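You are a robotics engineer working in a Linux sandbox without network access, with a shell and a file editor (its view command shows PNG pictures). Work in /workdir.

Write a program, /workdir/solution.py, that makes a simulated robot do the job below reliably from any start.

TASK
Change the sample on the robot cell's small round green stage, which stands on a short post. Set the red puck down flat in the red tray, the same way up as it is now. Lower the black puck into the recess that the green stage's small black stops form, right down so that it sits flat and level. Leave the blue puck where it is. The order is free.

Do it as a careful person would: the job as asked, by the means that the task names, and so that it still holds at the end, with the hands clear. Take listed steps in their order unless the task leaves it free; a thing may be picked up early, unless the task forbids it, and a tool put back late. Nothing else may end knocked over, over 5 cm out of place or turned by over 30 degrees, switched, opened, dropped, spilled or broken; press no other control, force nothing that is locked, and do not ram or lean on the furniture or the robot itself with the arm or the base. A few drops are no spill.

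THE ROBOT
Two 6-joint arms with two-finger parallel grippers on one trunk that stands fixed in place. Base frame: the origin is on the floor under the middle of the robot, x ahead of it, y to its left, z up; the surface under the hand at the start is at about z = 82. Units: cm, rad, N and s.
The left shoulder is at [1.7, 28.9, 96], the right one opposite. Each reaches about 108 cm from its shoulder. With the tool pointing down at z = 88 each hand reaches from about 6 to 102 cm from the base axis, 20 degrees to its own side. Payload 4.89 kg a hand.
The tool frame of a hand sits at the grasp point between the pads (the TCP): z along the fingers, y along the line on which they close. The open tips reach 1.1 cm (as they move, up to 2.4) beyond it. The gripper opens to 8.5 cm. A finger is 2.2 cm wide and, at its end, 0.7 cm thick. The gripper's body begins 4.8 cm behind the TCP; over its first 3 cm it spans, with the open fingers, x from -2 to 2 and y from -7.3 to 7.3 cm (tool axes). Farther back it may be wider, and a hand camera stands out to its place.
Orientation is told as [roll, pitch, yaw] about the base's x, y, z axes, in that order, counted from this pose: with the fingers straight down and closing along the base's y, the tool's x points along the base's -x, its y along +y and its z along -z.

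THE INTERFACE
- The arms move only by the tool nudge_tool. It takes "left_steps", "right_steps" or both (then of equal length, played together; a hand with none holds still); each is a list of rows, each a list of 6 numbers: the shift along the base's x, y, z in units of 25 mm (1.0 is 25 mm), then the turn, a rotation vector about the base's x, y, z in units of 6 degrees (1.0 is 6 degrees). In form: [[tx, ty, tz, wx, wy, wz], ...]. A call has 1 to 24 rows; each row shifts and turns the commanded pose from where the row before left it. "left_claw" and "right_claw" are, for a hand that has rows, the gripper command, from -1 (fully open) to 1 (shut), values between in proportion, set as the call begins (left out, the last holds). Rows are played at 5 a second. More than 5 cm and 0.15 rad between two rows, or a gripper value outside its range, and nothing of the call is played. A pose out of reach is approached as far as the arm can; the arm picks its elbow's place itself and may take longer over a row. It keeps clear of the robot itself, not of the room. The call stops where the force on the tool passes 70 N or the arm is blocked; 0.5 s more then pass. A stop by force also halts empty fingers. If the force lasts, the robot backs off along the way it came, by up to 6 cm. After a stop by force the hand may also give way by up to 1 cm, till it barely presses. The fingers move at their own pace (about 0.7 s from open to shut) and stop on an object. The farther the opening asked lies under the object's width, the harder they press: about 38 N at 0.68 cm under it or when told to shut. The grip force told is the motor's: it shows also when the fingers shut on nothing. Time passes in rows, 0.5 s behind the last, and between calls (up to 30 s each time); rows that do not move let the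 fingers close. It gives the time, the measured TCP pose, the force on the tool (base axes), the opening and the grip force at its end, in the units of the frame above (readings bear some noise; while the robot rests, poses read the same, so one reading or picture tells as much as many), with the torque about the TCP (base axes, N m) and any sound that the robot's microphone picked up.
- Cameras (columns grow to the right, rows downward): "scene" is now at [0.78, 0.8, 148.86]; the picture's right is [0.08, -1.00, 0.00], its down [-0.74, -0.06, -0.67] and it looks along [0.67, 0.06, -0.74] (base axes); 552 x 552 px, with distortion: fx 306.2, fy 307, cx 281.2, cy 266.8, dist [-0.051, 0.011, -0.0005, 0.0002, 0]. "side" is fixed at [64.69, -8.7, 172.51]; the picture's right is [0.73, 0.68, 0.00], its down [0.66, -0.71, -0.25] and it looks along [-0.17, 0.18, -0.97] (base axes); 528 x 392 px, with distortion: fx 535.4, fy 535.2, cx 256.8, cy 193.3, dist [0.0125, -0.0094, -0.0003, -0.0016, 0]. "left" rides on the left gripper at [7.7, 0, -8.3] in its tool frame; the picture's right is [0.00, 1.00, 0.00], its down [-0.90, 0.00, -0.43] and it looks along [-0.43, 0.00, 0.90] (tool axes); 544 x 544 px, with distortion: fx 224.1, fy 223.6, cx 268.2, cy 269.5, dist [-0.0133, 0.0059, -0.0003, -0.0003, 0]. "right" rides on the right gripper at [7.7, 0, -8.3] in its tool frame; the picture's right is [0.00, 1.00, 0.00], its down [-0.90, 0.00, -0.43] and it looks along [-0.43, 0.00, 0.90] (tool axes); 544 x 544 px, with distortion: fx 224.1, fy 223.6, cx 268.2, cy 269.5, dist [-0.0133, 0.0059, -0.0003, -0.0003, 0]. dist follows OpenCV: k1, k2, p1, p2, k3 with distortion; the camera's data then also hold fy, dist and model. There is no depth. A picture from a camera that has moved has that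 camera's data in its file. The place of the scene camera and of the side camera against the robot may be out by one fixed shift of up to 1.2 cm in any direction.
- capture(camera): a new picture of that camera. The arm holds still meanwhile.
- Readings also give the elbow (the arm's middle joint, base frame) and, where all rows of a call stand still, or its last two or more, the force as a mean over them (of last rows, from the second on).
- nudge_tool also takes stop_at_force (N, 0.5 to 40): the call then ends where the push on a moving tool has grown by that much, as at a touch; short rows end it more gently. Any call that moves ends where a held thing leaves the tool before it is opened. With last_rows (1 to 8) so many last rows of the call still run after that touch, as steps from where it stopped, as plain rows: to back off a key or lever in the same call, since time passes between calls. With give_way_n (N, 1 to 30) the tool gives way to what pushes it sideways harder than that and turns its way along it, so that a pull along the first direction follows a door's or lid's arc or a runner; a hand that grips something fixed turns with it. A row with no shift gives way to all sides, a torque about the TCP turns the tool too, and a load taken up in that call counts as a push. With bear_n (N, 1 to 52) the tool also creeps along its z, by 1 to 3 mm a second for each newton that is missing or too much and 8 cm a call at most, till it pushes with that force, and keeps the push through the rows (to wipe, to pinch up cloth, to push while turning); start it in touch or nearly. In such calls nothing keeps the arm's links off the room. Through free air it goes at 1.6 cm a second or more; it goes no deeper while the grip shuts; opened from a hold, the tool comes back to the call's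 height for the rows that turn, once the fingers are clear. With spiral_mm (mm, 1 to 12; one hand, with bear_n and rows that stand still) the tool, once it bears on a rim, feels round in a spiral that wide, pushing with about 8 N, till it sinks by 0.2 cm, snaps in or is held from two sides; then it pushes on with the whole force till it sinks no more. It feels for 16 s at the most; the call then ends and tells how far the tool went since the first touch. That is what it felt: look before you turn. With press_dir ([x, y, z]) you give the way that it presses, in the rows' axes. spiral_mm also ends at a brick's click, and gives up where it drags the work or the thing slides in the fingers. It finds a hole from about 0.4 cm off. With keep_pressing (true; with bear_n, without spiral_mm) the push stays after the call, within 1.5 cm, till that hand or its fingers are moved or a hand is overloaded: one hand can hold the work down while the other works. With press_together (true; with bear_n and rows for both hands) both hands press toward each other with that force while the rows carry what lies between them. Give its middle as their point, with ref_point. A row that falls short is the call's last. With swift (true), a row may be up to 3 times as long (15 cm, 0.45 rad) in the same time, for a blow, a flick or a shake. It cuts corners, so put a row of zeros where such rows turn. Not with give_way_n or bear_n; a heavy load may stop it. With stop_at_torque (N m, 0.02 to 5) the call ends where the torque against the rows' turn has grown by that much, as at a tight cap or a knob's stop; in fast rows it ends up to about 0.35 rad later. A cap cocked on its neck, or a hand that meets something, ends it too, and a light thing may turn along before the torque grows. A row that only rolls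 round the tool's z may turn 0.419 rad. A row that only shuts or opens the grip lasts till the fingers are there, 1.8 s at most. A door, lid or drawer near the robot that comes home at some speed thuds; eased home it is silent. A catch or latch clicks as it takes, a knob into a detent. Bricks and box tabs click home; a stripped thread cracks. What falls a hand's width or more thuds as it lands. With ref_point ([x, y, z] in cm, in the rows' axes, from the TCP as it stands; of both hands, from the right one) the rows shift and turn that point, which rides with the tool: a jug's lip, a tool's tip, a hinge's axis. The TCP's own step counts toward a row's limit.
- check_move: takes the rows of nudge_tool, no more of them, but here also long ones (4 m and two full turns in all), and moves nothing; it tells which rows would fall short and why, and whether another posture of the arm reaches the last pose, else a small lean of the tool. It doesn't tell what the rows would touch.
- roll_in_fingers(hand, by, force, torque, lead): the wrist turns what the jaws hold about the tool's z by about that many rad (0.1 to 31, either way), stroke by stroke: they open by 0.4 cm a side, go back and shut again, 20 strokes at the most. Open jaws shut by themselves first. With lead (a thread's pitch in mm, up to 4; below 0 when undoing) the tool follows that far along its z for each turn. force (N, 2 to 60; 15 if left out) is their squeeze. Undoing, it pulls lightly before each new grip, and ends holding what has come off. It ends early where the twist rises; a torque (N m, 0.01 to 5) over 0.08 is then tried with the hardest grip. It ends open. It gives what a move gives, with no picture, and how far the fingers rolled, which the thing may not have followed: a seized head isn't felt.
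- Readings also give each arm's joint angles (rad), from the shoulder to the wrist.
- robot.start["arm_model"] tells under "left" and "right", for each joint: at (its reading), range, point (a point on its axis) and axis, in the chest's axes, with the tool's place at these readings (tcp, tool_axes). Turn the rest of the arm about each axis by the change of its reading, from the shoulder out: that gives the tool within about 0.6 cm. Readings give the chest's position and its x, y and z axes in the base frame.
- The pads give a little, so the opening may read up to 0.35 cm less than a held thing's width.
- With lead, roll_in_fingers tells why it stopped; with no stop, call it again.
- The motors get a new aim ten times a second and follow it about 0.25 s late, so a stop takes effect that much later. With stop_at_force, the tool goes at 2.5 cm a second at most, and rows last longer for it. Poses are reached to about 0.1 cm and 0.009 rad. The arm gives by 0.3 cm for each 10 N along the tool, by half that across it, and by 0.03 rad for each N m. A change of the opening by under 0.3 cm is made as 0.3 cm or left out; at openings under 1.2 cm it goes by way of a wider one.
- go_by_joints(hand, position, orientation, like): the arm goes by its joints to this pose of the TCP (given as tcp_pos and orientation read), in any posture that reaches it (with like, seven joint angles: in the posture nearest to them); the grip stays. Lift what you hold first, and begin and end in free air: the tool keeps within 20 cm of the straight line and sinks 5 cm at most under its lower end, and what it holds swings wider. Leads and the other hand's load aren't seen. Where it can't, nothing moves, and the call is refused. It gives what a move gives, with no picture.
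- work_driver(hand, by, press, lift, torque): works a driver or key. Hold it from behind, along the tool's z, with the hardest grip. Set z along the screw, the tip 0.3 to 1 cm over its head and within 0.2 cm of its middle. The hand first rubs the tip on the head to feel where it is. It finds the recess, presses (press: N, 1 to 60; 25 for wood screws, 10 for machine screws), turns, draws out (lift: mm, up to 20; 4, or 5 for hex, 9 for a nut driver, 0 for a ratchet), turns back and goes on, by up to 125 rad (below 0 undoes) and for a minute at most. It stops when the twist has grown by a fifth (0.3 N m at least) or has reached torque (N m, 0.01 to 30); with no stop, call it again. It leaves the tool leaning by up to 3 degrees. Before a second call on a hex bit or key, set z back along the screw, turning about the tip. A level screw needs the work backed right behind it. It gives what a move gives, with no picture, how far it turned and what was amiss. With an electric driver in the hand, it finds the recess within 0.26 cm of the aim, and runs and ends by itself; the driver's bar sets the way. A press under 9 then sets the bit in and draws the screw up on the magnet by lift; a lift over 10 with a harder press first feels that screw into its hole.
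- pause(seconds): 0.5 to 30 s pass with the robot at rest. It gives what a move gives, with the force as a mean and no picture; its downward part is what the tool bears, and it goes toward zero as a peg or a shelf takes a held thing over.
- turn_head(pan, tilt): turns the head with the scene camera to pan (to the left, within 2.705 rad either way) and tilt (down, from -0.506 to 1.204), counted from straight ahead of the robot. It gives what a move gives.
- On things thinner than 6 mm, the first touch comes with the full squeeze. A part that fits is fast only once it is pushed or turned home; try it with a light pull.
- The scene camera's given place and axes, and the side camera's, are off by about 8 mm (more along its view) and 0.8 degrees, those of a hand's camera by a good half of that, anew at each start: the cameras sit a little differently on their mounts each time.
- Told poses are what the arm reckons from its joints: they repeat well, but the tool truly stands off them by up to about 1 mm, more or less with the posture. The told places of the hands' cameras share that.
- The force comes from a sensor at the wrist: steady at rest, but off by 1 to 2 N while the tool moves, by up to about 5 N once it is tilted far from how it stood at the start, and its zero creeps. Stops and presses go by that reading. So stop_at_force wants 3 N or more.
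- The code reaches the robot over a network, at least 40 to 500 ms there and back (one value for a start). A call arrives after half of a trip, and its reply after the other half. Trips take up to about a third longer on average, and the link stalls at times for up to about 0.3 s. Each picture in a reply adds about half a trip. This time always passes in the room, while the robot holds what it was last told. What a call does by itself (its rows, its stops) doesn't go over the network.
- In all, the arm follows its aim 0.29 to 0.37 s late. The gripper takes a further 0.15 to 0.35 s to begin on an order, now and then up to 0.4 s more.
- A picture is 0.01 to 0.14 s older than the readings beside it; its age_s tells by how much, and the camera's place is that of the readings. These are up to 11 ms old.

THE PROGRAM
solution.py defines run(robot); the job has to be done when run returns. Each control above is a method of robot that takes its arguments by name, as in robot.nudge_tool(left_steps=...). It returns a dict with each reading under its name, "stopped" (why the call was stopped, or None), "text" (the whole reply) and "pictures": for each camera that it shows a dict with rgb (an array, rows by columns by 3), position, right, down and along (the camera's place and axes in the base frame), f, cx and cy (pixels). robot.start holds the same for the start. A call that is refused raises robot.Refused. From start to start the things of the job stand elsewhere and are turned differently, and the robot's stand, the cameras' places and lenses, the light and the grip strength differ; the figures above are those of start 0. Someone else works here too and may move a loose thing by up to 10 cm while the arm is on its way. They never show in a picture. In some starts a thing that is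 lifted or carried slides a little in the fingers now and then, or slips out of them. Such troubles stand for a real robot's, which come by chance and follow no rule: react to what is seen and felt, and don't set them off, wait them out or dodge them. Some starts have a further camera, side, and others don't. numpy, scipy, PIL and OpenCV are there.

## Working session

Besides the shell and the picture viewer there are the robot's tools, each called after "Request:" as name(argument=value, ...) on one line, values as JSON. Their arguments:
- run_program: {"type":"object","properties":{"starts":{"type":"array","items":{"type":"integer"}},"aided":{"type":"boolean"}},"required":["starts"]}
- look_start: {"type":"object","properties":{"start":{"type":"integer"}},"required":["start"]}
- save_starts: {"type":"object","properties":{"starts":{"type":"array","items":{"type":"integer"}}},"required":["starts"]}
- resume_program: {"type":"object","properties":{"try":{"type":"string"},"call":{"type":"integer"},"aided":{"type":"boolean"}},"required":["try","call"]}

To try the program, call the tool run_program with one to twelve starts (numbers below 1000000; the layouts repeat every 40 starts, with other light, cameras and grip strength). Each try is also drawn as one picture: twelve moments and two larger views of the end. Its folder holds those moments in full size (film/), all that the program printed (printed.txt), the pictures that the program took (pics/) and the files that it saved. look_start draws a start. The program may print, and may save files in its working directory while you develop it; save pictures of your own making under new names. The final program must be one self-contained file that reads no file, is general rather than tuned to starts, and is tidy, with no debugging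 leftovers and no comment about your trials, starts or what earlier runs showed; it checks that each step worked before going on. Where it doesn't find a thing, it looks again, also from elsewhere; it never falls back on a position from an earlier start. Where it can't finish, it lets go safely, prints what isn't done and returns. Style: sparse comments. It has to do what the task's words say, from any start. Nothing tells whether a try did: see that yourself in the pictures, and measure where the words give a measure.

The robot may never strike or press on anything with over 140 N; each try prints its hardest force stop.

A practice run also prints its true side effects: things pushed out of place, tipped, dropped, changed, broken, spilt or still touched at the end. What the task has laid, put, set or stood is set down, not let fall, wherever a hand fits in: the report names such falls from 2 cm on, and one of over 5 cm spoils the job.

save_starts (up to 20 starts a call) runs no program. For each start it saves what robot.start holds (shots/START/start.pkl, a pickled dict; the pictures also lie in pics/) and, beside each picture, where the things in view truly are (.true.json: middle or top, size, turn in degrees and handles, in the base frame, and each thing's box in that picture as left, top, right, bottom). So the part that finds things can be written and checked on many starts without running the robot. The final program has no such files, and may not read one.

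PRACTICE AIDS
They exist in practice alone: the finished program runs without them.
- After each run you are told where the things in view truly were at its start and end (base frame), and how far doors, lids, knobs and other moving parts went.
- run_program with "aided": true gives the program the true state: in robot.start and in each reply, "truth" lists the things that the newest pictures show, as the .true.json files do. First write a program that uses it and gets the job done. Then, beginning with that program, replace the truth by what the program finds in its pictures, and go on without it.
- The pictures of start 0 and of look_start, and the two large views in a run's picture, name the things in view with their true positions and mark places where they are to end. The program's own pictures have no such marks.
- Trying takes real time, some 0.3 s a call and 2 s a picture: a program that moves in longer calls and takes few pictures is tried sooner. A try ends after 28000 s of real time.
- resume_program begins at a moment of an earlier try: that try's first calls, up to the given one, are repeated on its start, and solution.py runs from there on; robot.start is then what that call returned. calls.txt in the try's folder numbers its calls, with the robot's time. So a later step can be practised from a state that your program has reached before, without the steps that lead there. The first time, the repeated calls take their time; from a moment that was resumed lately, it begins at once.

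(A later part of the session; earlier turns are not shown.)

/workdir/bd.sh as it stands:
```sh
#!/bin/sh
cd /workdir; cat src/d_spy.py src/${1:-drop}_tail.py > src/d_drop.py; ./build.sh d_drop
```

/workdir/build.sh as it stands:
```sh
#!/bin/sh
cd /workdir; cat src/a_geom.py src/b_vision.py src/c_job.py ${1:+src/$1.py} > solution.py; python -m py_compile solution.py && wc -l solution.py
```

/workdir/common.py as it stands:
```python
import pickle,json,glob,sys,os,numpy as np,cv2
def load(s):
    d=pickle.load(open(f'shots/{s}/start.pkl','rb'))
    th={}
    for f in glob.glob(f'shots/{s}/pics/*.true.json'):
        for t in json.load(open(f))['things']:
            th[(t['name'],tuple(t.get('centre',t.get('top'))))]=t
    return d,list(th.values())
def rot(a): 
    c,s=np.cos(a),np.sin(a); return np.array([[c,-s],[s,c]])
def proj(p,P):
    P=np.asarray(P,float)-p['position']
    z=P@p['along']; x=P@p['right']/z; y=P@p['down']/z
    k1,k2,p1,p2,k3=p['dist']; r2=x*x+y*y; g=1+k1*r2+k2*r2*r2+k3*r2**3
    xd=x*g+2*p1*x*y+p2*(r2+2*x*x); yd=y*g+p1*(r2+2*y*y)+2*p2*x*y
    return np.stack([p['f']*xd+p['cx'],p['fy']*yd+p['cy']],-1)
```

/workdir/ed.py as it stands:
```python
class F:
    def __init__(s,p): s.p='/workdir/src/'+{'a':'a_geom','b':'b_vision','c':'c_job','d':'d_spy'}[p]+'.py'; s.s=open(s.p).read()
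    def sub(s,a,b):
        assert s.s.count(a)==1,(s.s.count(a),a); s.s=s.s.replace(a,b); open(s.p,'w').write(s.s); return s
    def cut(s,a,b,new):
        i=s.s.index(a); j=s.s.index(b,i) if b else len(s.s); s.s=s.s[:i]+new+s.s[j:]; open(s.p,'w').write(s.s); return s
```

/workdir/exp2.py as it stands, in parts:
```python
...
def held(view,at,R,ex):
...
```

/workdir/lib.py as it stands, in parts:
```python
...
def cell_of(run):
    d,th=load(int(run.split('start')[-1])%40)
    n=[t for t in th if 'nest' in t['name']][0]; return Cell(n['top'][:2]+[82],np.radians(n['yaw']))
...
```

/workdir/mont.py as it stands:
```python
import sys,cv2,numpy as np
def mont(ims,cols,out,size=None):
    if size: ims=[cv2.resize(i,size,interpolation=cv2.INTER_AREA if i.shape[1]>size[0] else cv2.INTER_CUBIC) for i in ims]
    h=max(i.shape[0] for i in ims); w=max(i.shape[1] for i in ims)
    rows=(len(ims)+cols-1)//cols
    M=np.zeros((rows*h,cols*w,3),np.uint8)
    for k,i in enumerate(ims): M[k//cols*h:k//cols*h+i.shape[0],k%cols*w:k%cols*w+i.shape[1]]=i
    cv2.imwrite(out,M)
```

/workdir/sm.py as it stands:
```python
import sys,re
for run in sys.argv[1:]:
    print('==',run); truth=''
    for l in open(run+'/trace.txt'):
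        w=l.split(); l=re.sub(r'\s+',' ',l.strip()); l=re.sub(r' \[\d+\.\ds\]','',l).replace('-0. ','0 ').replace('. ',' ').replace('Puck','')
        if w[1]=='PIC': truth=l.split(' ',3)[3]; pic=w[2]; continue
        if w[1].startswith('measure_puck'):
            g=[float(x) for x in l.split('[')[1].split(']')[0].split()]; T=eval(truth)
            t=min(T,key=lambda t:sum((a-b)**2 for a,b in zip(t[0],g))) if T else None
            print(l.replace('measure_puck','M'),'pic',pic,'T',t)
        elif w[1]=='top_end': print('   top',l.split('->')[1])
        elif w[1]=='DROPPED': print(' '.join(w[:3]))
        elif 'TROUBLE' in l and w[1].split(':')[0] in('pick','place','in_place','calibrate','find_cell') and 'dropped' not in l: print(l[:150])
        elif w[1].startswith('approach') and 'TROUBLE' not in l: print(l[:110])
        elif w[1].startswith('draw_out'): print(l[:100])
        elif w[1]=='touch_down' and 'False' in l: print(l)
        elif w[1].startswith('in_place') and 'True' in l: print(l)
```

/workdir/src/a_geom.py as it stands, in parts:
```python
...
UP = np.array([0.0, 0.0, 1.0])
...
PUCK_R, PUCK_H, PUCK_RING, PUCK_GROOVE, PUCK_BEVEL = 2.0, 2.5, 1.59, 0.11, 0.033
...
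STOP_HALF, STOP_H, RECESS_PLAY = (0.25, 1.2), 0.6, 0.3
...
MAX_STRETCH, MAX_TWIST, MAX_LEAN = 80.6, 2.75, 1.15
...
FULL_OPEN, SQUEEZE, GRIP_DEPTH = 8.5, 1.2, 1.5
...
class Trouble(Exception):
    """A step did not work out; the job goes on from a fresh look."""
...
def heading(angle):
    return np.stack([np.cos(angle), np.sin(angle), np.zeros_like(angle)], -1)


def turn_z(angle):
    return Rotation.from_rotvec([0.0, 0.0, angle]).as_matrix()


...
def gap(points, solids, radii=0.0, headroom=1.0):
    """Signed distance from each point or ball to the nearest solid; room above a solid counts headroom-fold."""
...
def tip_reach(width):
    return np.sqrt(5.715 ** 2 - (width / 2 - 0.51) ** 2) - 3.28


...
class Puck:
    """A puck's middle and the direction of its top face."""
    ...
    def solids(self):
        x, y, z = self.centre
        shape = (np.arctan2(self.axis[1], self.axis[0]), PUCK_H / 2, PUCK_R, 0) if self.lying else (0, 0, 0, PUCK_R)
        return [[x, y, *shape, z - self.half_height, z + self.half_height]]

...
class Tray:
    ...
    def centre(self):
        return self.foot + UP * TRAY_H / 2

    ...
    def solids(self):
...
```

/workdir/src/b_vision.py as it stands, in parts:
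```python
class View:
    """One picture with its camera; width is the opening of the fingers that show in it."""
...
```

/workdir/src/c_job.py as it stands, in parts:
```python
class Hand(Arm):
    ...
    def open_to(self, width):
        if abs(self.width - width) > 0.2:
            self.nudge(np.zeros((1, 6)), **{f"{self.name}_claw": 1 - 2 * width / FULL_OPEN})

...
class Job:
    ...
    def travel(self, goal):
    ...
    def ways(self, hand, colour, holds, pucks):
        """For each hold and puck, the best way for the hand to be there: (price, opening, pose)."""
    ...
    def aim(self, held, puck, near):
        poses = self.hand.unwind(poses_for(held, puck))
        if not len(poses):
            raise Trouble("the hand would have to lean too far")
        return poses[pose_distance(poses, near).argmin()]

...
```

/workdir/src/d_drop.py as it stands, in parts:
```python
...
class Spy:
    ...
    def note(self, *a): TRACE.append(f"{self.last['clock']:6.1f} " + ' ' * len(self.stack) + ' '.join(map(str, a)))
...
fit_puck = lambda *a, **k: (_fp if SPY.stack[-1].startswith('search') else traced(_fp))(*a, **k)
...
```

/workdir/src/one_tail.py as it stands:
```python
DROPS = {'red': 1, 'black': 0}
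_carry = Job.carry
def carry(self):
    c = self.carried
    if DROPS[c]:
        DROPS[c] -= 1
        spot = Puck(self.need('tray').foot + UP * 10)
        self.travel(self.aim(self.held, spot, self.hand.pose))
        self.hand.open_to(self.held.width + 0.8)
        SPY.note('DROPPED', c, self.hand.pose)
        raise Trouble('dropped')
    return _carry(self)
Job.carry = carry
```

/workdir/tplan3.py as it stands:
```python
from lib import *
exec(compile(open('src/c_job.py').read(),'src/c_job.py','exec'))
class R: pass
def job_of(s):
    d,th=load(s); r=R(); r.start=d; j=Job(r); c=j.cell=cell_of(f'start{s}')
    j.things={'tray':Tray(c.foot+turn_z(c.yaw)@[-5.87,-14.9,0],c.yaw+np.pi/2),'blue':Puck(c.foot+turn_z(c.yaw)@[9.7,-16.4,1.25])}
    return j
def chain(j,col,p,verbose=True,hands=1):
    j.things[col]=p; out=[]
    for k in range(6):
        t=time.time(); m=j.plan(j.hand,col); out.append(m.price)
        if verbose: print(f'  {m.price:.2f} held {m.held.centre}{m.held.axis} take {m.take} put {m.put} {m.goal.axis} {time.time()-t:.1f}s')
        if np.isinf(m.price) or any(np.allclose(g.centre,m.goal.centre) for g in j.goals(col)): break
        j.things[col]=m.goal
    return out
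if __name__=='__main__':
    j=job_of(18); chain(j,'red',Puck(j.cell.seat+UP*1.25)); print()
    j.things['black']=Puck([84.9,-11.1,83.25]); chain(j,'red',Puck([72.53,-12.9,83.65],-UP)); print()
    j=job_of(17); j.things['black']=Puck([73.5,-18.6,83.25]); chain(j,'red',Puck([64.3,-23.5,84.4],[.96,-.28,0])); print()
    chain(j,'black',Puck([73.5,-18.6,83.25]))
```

```bash
cd /workdir && sed -i "s/'red': 1/'red': 3/" src/one_tail.py && ./bd.sh one; python sm.py runs/020_start61 | cut -c1-120
```

```text
1429 solution.py
== runs/020_start61
38.0 approach:red -> ([67.89 -1.91 93.14 1.4 0 ], ([0 0 1.89],[0 0 -1.]))
53.6 DROPPED red
89.5 M:red -> (([ 62.17 -16.78 83.65],[0 0 1.]), 0.65) pic 12 T ([62.1, -16.8, 83.6], 0)
   top  [0 0 1.]
98.1 approach:red -> ([ 62.2 -16.73 85.54 0 0 ], ([0 0 1.89],[0 0 -1.]))
142.3 M:red -> (([ 61.56 -16.56 83.65],[0 0 1.]), 0.60) pic 19 T ([61.5, -16.6, 83.6], 0)
   top  [0 0 1.]
165.8 in_place:red -> True
169.4 approach:black -> ([74.39 -9.47 85.14 -1.75 0 ], ([0 0 1.89],[0 0 -1.]))
211.5 M:black -> (([67.99 -1.97 91.25],[0 0 1.]), 0.39) pic 28 T ([67.9, -2.0, 91.2], 0)
211.5 in_place:black -> True
234.6 M:red -> (([ 61.52 -16.56 83.65],[0 0 1.]), 0.67) pic 31 T ([61.5, -16.6, 83.6], 0)
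   top  [0 0 1.]
234.6 in_place:red -> True
255.3 M:black -> (([67.99 -1.98 91.25],[0 0 1.]), 0.37) pic 34 T ([67.9, -2.0, 91.2], 0)
255.3 in_place:black -> True
```

Request:
run_program(starts=[60], aided=true)

```text
start 60: the program ran to its end; ended at 405 s after 191 calls; force stops 0; side effects: none; picture: runs/021_start60/film.png
truly, at the start (base frame, cm): round workpiece middle [70.3, -2.7, 91.2], turned -4.0 degrees; reject tray top [63.4, -17.2, 82.4], turned 86.0 degrees; round workpiece middle [71.8, -15.3, 83.2], turned -100.0 degrees; first cell pick-up nest top [70.3, -2.7, 90.0], turned -4.0 degrees; reject tray middle [63.4, -17.2, 83.2], turned 86.0 degrees; first cell motors button middle [34.6, 14.4, 76.5], slid to -0.0 (shut 0.0, open 0.4); first cell teach button middle [34.2, 8.9, 76.5], slid to -0.0 (shut 0.0, open 0.4); first cell master button middle [35.9, 0.5, 76.5], slid to -0.0 (shut 0.0, open 0.4); first robot wrist middle [83.1, 18.0, 143.0], turned to 0.0 degrees (shut -100.0, open 30.0); first cell emergency stop middle [29.6, 0.9, 78.8], slid to 0.0 (shut 0.0, open 1.0); first cell home button middle [26.6, 15.0, 76.5], slid to -0.0 (shut 0.0, open 0.4)
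truly, at the end (base frame, cm): round workpiece middle [63.5, -17.2, 83.6], turned -130.0 degrees; reject tray top [63.4, -17.2, 82.4], turned 86.0 degrees; round workpiece middle [70.3, -2.8, 91.2], turned -99.0 degrees; first cell pick-up nest top [70.3, -2.7, 90.0], turned -4.0 degrees
truly, parts that move: first cell motors button slides from 0 (shut) to 4 (open) mm: -0 at the start, -0 to -0 on the way, -0 at the end; first cell teach button slides from 0 (shut) to 4 (open) mm: -0 at the start, -0 to -0 on the way, -0 at the end; first cell master button slides from 0 (shut) to 4 (open) mm: -0 at the start, -0 to -0 on the way, -0 at the end; first robot wrist turns from -100 (shut) to 30 (open) degrees: 0 at the start, 0 to 0 on the way, 0 at the end; first cell emergency stop slides from 0 (shut) to 10 (open) mm: 0 at the start, 0 to 0 on the way, 0 at the end; first cell home button slides from 0 (shut) to 4 (open) mm: -0 at the start, -0 to -0 on the way, -0 at the end; first robot turret turns from -70 (shut) to 70 (open) degrees: 0 at the start, 0 to 0 on the way, 0 at the end; first cell jog plus button slides from 0 (shut) to 4 (open) mm: -0 at the start, -0 to -0 on the way, -0 at the end
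Starting over with the red puck: dropped.
Starting over with the red puck: dropped.
Starting over with the red puck: dropped.
The red puck sits flat in the red tray.
The black puck sits flat in the recess of the stage.
```

```bash
cd /workdir && python sm.py runs/021_start60 | cut -c1-120 | grep -v approach | head -14; cat > src/one_tail.py <<'EOF'
DROPS = {'red': 1, 'black': 1}
_carry = Job.carry
def carry(self):
    c = self.carried
    if DROPS[c]:
        DROPS[c] -= 1
        spot = Puck(self.cell.foot + [4, 14, 1.25 + (13 if c == 'red' else 8)])
        self.travel(self.aim(self.held, spot, self.hand.pose))
        self.hand.open_to(self.held.width + 0.8)
        SPY.note('DROPPED', c, self.hand.pose)
        raise Trouble('dropped')
    return _carry(self)
Job.carry = carry
EOF
./bd.sh one
```

```text
== runs/021_start60
39.8 DROPPED red
68.7 M:red -> (([ 64.77 -13.9 83.65],[0 0 1.]), 0.50) pic 10 T ([64.7, -13.9, 83.6], 0)
   top  [0 0 1.]
90.5 draw_out:red -> None
115.9 M:red -> (([ 63.56 -13.77 83.65],[0 0 1.]), 0.57) pic 15 T ([63.6, -13.9, 83.6], 0)
   top  [0 0 1.]
135.4 DROPPED red
158.0 M:red -> (([ 63.98 -17.05 83.65],[0 0 1.]), 0.48) pic 21 T ([63.9, -17.0, 83.6], 0)
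   top  [0 0 1.]
176.9 DROPPED red
205.1 M:red -> (([ 62.64 -19.69 84.4 ],[-0.14 0.99 0 ]), 0.52) pic 27 T ([62.6, -19.7, 84.4], 90)
   top  [ 0.14 -0.99 0 ]
266.8 M:red -> (([87.3 12.29 84 ],[0.47 0.88 0 ]), 0.53) pic 34 T ([87.3, 12.2, 84.0], 90)
1429 solution.py
```

Request:
run_program(starts=[60], aided=true)

```text
start 60: the program ran to its end; ended at 324 s after 148 calls; force stops 0; side effects: none; picture: runs/022_start60/film.png
truly, at the start (base frame, cm): round workpiece middle [70.3, -2.7, 91.2], turned -4.0 degrees; reject tray top [63.4, -17.2, 82.4], turned 86.0 degrees; round workpiece middle [71.8, -15.3, 83.2], turned -100.0 degrees; first cell pick-up nest top [70.3, -2.7, 90.0], turned -4.0 degrees; reject tray middle [63.4, -17.2, 83.2], turned 86.0 degrees; first cell motors button middle [34.6, 14.4, 76.5], slid to -0.0 (shut 0.0, open 0.4); first cell teach button middle [34.2, 8.9, 76.5], slid to -0.0 (shut 0.0, open 0.4); first cell master button middle [35.9, 0.5, 76.5], slid to -0.0 (shut 0.0, open 0.4); first robot wrist middle [83.1, 18.0, 143.0], turned to 0.0 degrees (shut -100.0, open 30.0); first cell emergency stop middle [29.6, 0.9, 78.8], slid to 0.0 (shut 0.0, open 1.0); first cell home button middle [26.6, 15.0, 76.5], slid to -0.0 (shut 0.0, open 0.4)
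truly, at the end (base frame, cm): round workpiece middle [63.5, -17.2, 83.6], turned 97.0 degrees; reject tray top [63.4, -17.2, 82.4], turned 86.0 degrees; round workpiece middle [70.4, -2.8, 91.2], turned -102.0 degrees; first cell pick-up nest top [70.3, -2.7, 90.0], turned -4.0 degrees
truly, parts that move: first cell motors button slides from 0 (shut) to 4 (open) mm: -0 at the start, -0 to -0 on the way, -0 at the end; first cell teach button slides from 0 (shut) to 4 (open) mm: -0 at the start, -0 to -0 on the way, -0 at the end; first cell master button slides from 0 (shut) to 4 (open) mm: -0 at the start, -0 to -0 on the way, -0 at the end; first robot wrist turns from -100 (shut) to 30 (open) degrees: 0 at the start, 0 to 0 on the way, 0 at the end; first cell emergency stop slides from 0 (shut) to 10 (open) mm: 0 at the start, 0 to 0 on the way, 0 at the end; first cell home button slides from 0 (shut) to 4 (open) mm: -0 at the start, -0 to -0 on the way, -0 at the end; first robot turret turns from -70 (shut) to 70 (open) degrees: 0 at the start, 0 to 0 on the way, 0 at the end; first cell jog plus button slides from 0 (shut) to 4 (open) mm: -0 at the start, -0 to -0 on the way, -0 at the end
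Starting over with the red puck: dropped.
Starting over with the black puck: dropped.
The red puck sits flat in the red tray.
The black puck sits flat in the recess of the stage.
```

```bash
cd /workdir && python - <<'EOF'
from lib import *
ims=[]
for n in ('169','177','179','183','187','223'):
    ims.append(cv2.resize(cv2.imread(f'runs/013_start61/pics/{n}_left.png')[150:390,150:390],(300,300),interpolation=cv2.INTER_CUBIC))
mont(ims[:5],5,'v/a1.png')
c=cell_of('start61'); T=Tray([61.4,-16.6,82],np.pi/2)
for n in ('187','189','192','223','226','247'):
    j=json.load(open(f'runs/013_start61/pics/{n}_left.json')); j['rgb']=cv2.imread(f'runs/013_start61/pics/{n}_left.png')[...,::-1]
    v=View(j,5.5); p,m=fit_puck([v],'red',Puck([61.4,-16.8,83.65]),[]); print(n,p.centre,round(m,2))
EOF
python sm.py runs/022_start60 | cut -c1-120 | grep -v approach | head -14
```

```text
187 [ 61.4  -16.9   83.65] 0.49
189 [ 61.77 -16.52  83.65] 0.47
192 [ 61.3  -16.43  83.65] 0.49
223 [ 61.31 -16.38  83.65] 0.45
226 [ 61.91 -17.    83.65] 0.41
247 [ 61.54 -17.27  83.65] 0.52
== runs/022_start60
38.6 DROPPED red
67.6 M:red -> (([77.2 8.77 84 ],[-0.77 0.64 0 ]), 0.55) pic 10 T ([77.2, 8.7, 84.0], 90)
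   top  [-0.77 0.64 0 ]
124.0 M:red -> (([85.59 13.14 84 ],[-0.45 -0.9 0 ]), 0.54) pic 17 T ([85.6, 13.1, 84.0], 90)
179.1 M:red -> (([ 63.51 -17.18 83.65],[0 0 1.]), 0.62) pic 24 T ([63.5, -17.2, 83.6], 0)
   top  [0 0 1.]
179.1 in_place:red -> True
200.4 DROPPED black
234.8 M:black -> (([75 6.86 83.25],[0 0 1.]), 0.43) pic 30 T ([75.0, 6.8, 83.2], 0)
   top  [0 0 1.]
276.1 M:black -> (([70.41 -2.81 91.25],[0 0 1.]), 0.38) pic 37 T ([70.4, -2.8, 91.2], 0)
   top  [0 0 1.]
276.1 in_place:black -> True
```

View /workdir/v/a1.png

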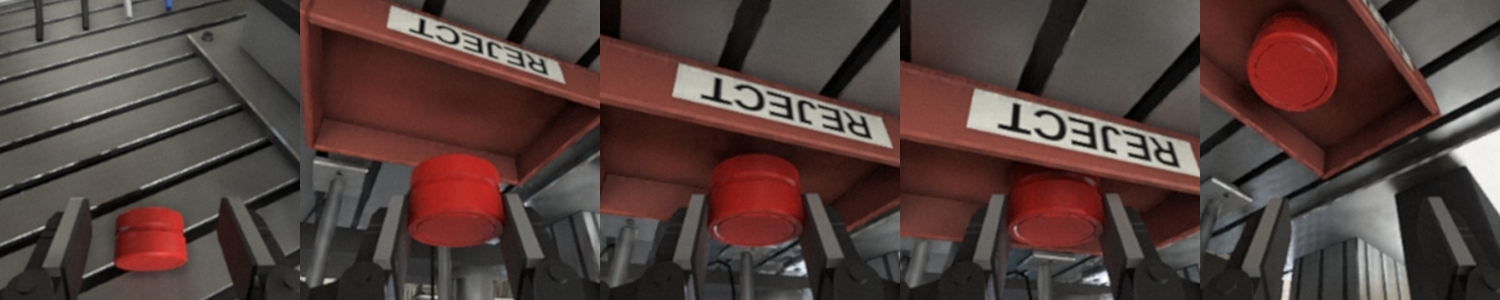

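```bash
cd /workdir && cat > src/one_tail.py <<'EOF'
_plan = Job.plan
def plan(self, hand, colour):
    global grips
    grips = lambda: [(Puck(UP * 2.9, -UP), 0.0)] if colour == 'black' else [(Puck([-0.55, 0, 2.55], [0.5, 0, -0.866]), 0.0)]
    return _plan(self, hand, colour)
Job.plan = plan
EOF
./bd.sh one
```

```text
1422 solution.py
```

Request:
run_program(starts=[60], aided=true)

```text
start 60: the program ran to its end; ended at 173 s after 85 calls; force stops 0; side effects: none; picture: runs/023_start60/film.png
truly, at the start (base frame, cm): round workpiece middle [70.3, -2.7, 91.2], turned -4.0 degrees; reject tray top [63.4, -17.2, 82.4], turned 86.0 degrees; round workpiece middle [71.8, -15.3, 83.2], turned -100.0 degrees; first cell pick-up nest top [70.3, -2.7, 90.0], turned -4.0 degrees; reject tray middle [63.4, -17.2, 83.2], turned 86.0 degrees; first cell motors button middle [34.6, 14.4, 76.5], slid to -0.0 (shut 0.0, open 0.4); first cell teach button middle [34.2, 8.9, 76.5], slid to -0.0 (shut 0.0, open 0.4); first cell master button middle [35.9, 0.5, 76.5], slid to -0.0 (shut 0.0, open 0.4); first robot wrist middle [83.1, 18.0, 143.0], turned to 0.0 degrees (shut -100.0, open 30.0); first cell emergency stop middle [29.6, 0.9, 78.8], slid to 0.0 (shut 0.0, open 1.0); first cell home button middle [26.6, 15.0, 76.5], slid to -0.0 (shut 0.0, open 0.4)
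truly, at the end (base frame, cm): round workpiece middle [63.4, -17.3, 83.6], turned 145.0 degrees; reject tray top [63.4, -17.2, 82.4], turned 86.0 degrees; round workpiece middle [70.5, -2.7, 91.2], turned -101.0 degrees; first cell pick-up nest top [70.3, -2.7, 90.0], turned -4.0 degrees
truly, parts that move: first cell motors button slides from 0 (shut) to 4 (open) mm: -0 at the start, -0 to -0 on the way, -0 at the end; first cell teach button slides from 0 (shut) to 4 (open) mm: -0 at the start, -0 to -0 on the way, -0 at the end; first cell master button slides from 0 (shut) to 4 (open) mm: -0 at the start, -0 to -0 on the way, -0 at the end; first robot wrist turns from -100 (shut) to 30 (open) degrees: 0 at the start, 0 to 0 on the way, 0 at the end; first cell emergency stop slides from 0 (shut) to 10 (open) mm: 0 at the start, 0 to 0 on the way, 0 at the end; first cell home button slides from 0 (shut) to 4 (open) mm: -0 at the start, -0 to -0 on the way, -0 at the end; first robot turret turns from -70 (shut) to 70 (open) degrees: 0 at the start, 0 to 0 on the way, 0 at the end; first cell jog plus button slides from 0 (shut) to 4 (open) mm: -0 at the start, -0 to -0 on the way, -0 at the end
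The red puck sits flat in the red tray.
The black puck sits flat in the recess of the stage.
```

```bash
cd /workdir && cat > e47.py <<'EOF'
from ed import F
a=F('a')
a.cut('''    # Across the wall at any lean, so deep''','''    # High up, for close''','''    # Across the wall at any lean, so deep that the tips just clear the ground, or else the stops.
    for lean in np.radians(np.arange(-180, 180, 10)):
        sin, cos = np.sin(lean), np.cos(lean)
        axis, price = -np.array([sin, 0.0, cos]), 0.3 * abs(sin) + 1.5 * max(abs(sin) - 0.42, 0)
        for bite, clear, surcharge in ((1.25, 0.35, 0.0), (0.75, STOP_H + 0.25, 0.25)):
            offset = (PUCK_H / 2 - clear - bite * abs(cos) - 1.1 * abs(sin)) * (abs(cos) > np.cos(MAX_LEAN))
            options.append((Puck(UP * (tip - bite) + axis * np.sign(cos) * offset, axis), price + surcharge))
''')
a.sub("FULL_OPEN, SQUEEZE, GRIP_DEPTH = 8.5, 1.2, 1.5","FULL_OPEN, SQUEEZE = 8.5, 1.2")
a.sub("1.0, 1.5, 2.0, 12.0","1.0, 1.5, 2.2, 12.0")
a.sub('''        options.append((Puck(UP * (tip + 0.4), sign * UP), 0.8))
        options.append((Puck(UP * (tip_reach(PUCK_H) + 0.45), [0, sign, 0]), 0.8))
''','''        options.append((Puck(UP * (tip + 0.4), sign * UP), 1.0))
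        for out, price in ((-1.0, 0.5), (0.45, 1.0)):
            options.append((Puck(UP * (tip_reach(PUCK_H) + out), [0, sign, 0]), price))
''')
a.sub("# High up, for close quarters in the tray: by the wall of a flat puck, by the faces of a lying one.","# High on the wall, for close quarters in the tray, and by the faces of a lying puck.")
EOF
python e47.py; python tplan3.py | cut -c1-170 | sed 's/  */ /g' | sed -n '1p;9,14p'; cat > t13.py <<'EOF'
from tplan3 import *
holds,prices=zip(*grips())
for s in map(int,sys.argv[1:]):
    j=job_of(s); c=j.cell; print(s,c.foot,np.degrees(c.yaw).round())
    XS=np.arange(-24,32,3)
    for Y in np.arange(8,-25,-4):
        row=[]
        for ax in (UP,heading(c.yaw+np.pi/2),heading(c.yaw+0.)):
            P=[Puck(c.foot+turn_z(c.yaw)@[X,Y+.5*(Y==-24),Puck(UP,ax).half_height],ax) for X in XS]
            free=[gap(p.centre[None],j.solids())[0]>1.9 for p in P]
            pr=np.min([(j.ways(h,'red',holds,P)[...,0]+np.array(prices)[:,None]).min(0) for h in (j.hand,j.spare)],0)
            row.append(''.join(' ' if not f else '.' if p<2.5 else 'o' if p<5 else 'x' if p<99 else '#' for f,p in zip(free,pr)))
        print(f'{Y:4d}',' | '.join(row))
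EOF
export OMP_NUM_THREADS=1; python t13.py 18 4 > v/o1.txt & python t13.py 20 17 > v/o2.txt; wait; cat v/o1.txt v/o2.txt
```

```text
 0.40 held [0.09 0. 2.01][-0.17 -0. -0.98] take [ 5.5 76.04 -1.9 93.24 0. 0.17] put [ 5.5 70.96 -17.13 85.64 0.17 0.17] [0. 0. 1.] 1.0s
 4.83 held [0. 0. 2.84][ 0. -1. 0.] take [ 4. 64.3 -23.5 87.24 1.29 0. ] put [ 4. 63.74 7.13 86.68 0.7 -0.33] [ 0.64 -0.77 0. ] 5.9s
 2.53 held [0.49 0. 1.57][-0.64 -0. -0.77] take [ 5.5 64. 5.37 84.63 -0.87 -0.87] put [ 5.5 86.45 4.04 84.77 0.7 0.7 ] [0. 0. 1.] 5.8s
 0.49 held [0.22 0. 1.6 ][-0.34 -0. -0.94] take [ 5.5 86.72 4.19 84.83 0.87 0.35] put [ 5.5 62.12 -24.43 85.23 -0. 0.35] [0. 0. 1.] 1.0s

 0.45 held [0.09 0. 2.01][-0.17 -0. -0.98] take [ 5.5 73.28 -18.47 85.24 -0.52 0.17] put [ 5.5 69.34 -10.1 93.24 0. 0.17] [0. 0. 1.] 0.8s
18 [76.3 -1.9 82. ] 3.0
   8 .   ............#   | .   ............#   | .   ............#  
   4 xx.....   .......## | x#o....   ......### | o#.....   .......##
   0   .....   .......## |   .....   .......## |   .....   .......##
  -4 x#.....   .....     | ##x....   .....     | ##.....   .....    
  -8 .        ......     | .        ......     | .        .....o    
 -12 .        .....o     | .        ...o.#     | .        ...#o#    
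 -16 .x#.     .   ox     | o##o     .   ##     | xxx.     .   ##    
 -20    .     .. ..#     |    x     .. ###     |    #     .. ###    
 -24    ..   ......x#### |    x#   #....###### |    #x   x....######
4 [73.6  3.1 82. ] 5.0
   8 .   .............   | .   .............   | .   .............  
   4 xx.....   ........# | x#o....   ........# | o#.....   ........#
   0   .....   ........# |   .....   ........# |   .....   .......o#
  -4 x#.....   .....     | ##x....   .....     | ##.....   .....    
  -8 .        ......     | .        ......     | .        ......    
 -12 .        ......     | .        ......     | .        ......    
 -16 .x#.     .   ..     | o##.     .   ..     | xxx.     .   ..    
 -20    .     .. ..o     |    .     .. x##     |    .     .. xx#    
 -24    ..   ......x#### |    x.   o...x###### |    #o   o...#######
20 [70.3 -2.7 82. ] -4.0
   8 .   .............   | .   .............   | .   .............  
   4 xx.....   ........x | x#o....   ......... | o#.....   .........
   0   .....   ........o |   .....   ........# |   .....   .......o#
  -4 x#.....   .....     | ##x....   .....     | ##.....   .....    
  -8 .        ......     | .        ......     | .        ......    
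 -12 .        ......     | .        ......     | .        ......    
 -16 .x#.     .   ..     | o##.     .   ..     | xxx.     .   ..    
 -20    .     .. ..o     |    .     .. xx#     |    .     .. o.x    
 -24    ..   ......##### |    ..   o....x##### |    oo   o....x#####
17 [ 69.6 -10.1  82. ] -5.0
   8 .   .............   | .   .............   | .   .............  
   4 xx.....   ......... | x#o....   ......... | o#.....   .........
   0   .....   ......... |   .....   ......... |   .....   .........
  -4 x#.....   .....     | ##x....   .....     | ##.....   .....    
  -8 .        ......     | .        ......     | .        ......    
 -12 .        ......     | .        ......     | .        .....o    
 -16 .x#o     .   .x     | o##.     .   o#     | xxx.     .   .#    
 -20    .     .. ...     |    x     .. xox     |    #     .. o.x    
 -24    ..   .......x### |    x#   #......#### |    #x   x......####
```

```bash
cd /workdir && python -c "
from ed import F
F('a').sub('(0.75, STOP_H + 0.25, 0.25)','(0.75, STOP_H + 0.3, 0.25)')"; ./build.sh d_spy
```

```text
1418 solution.py
```

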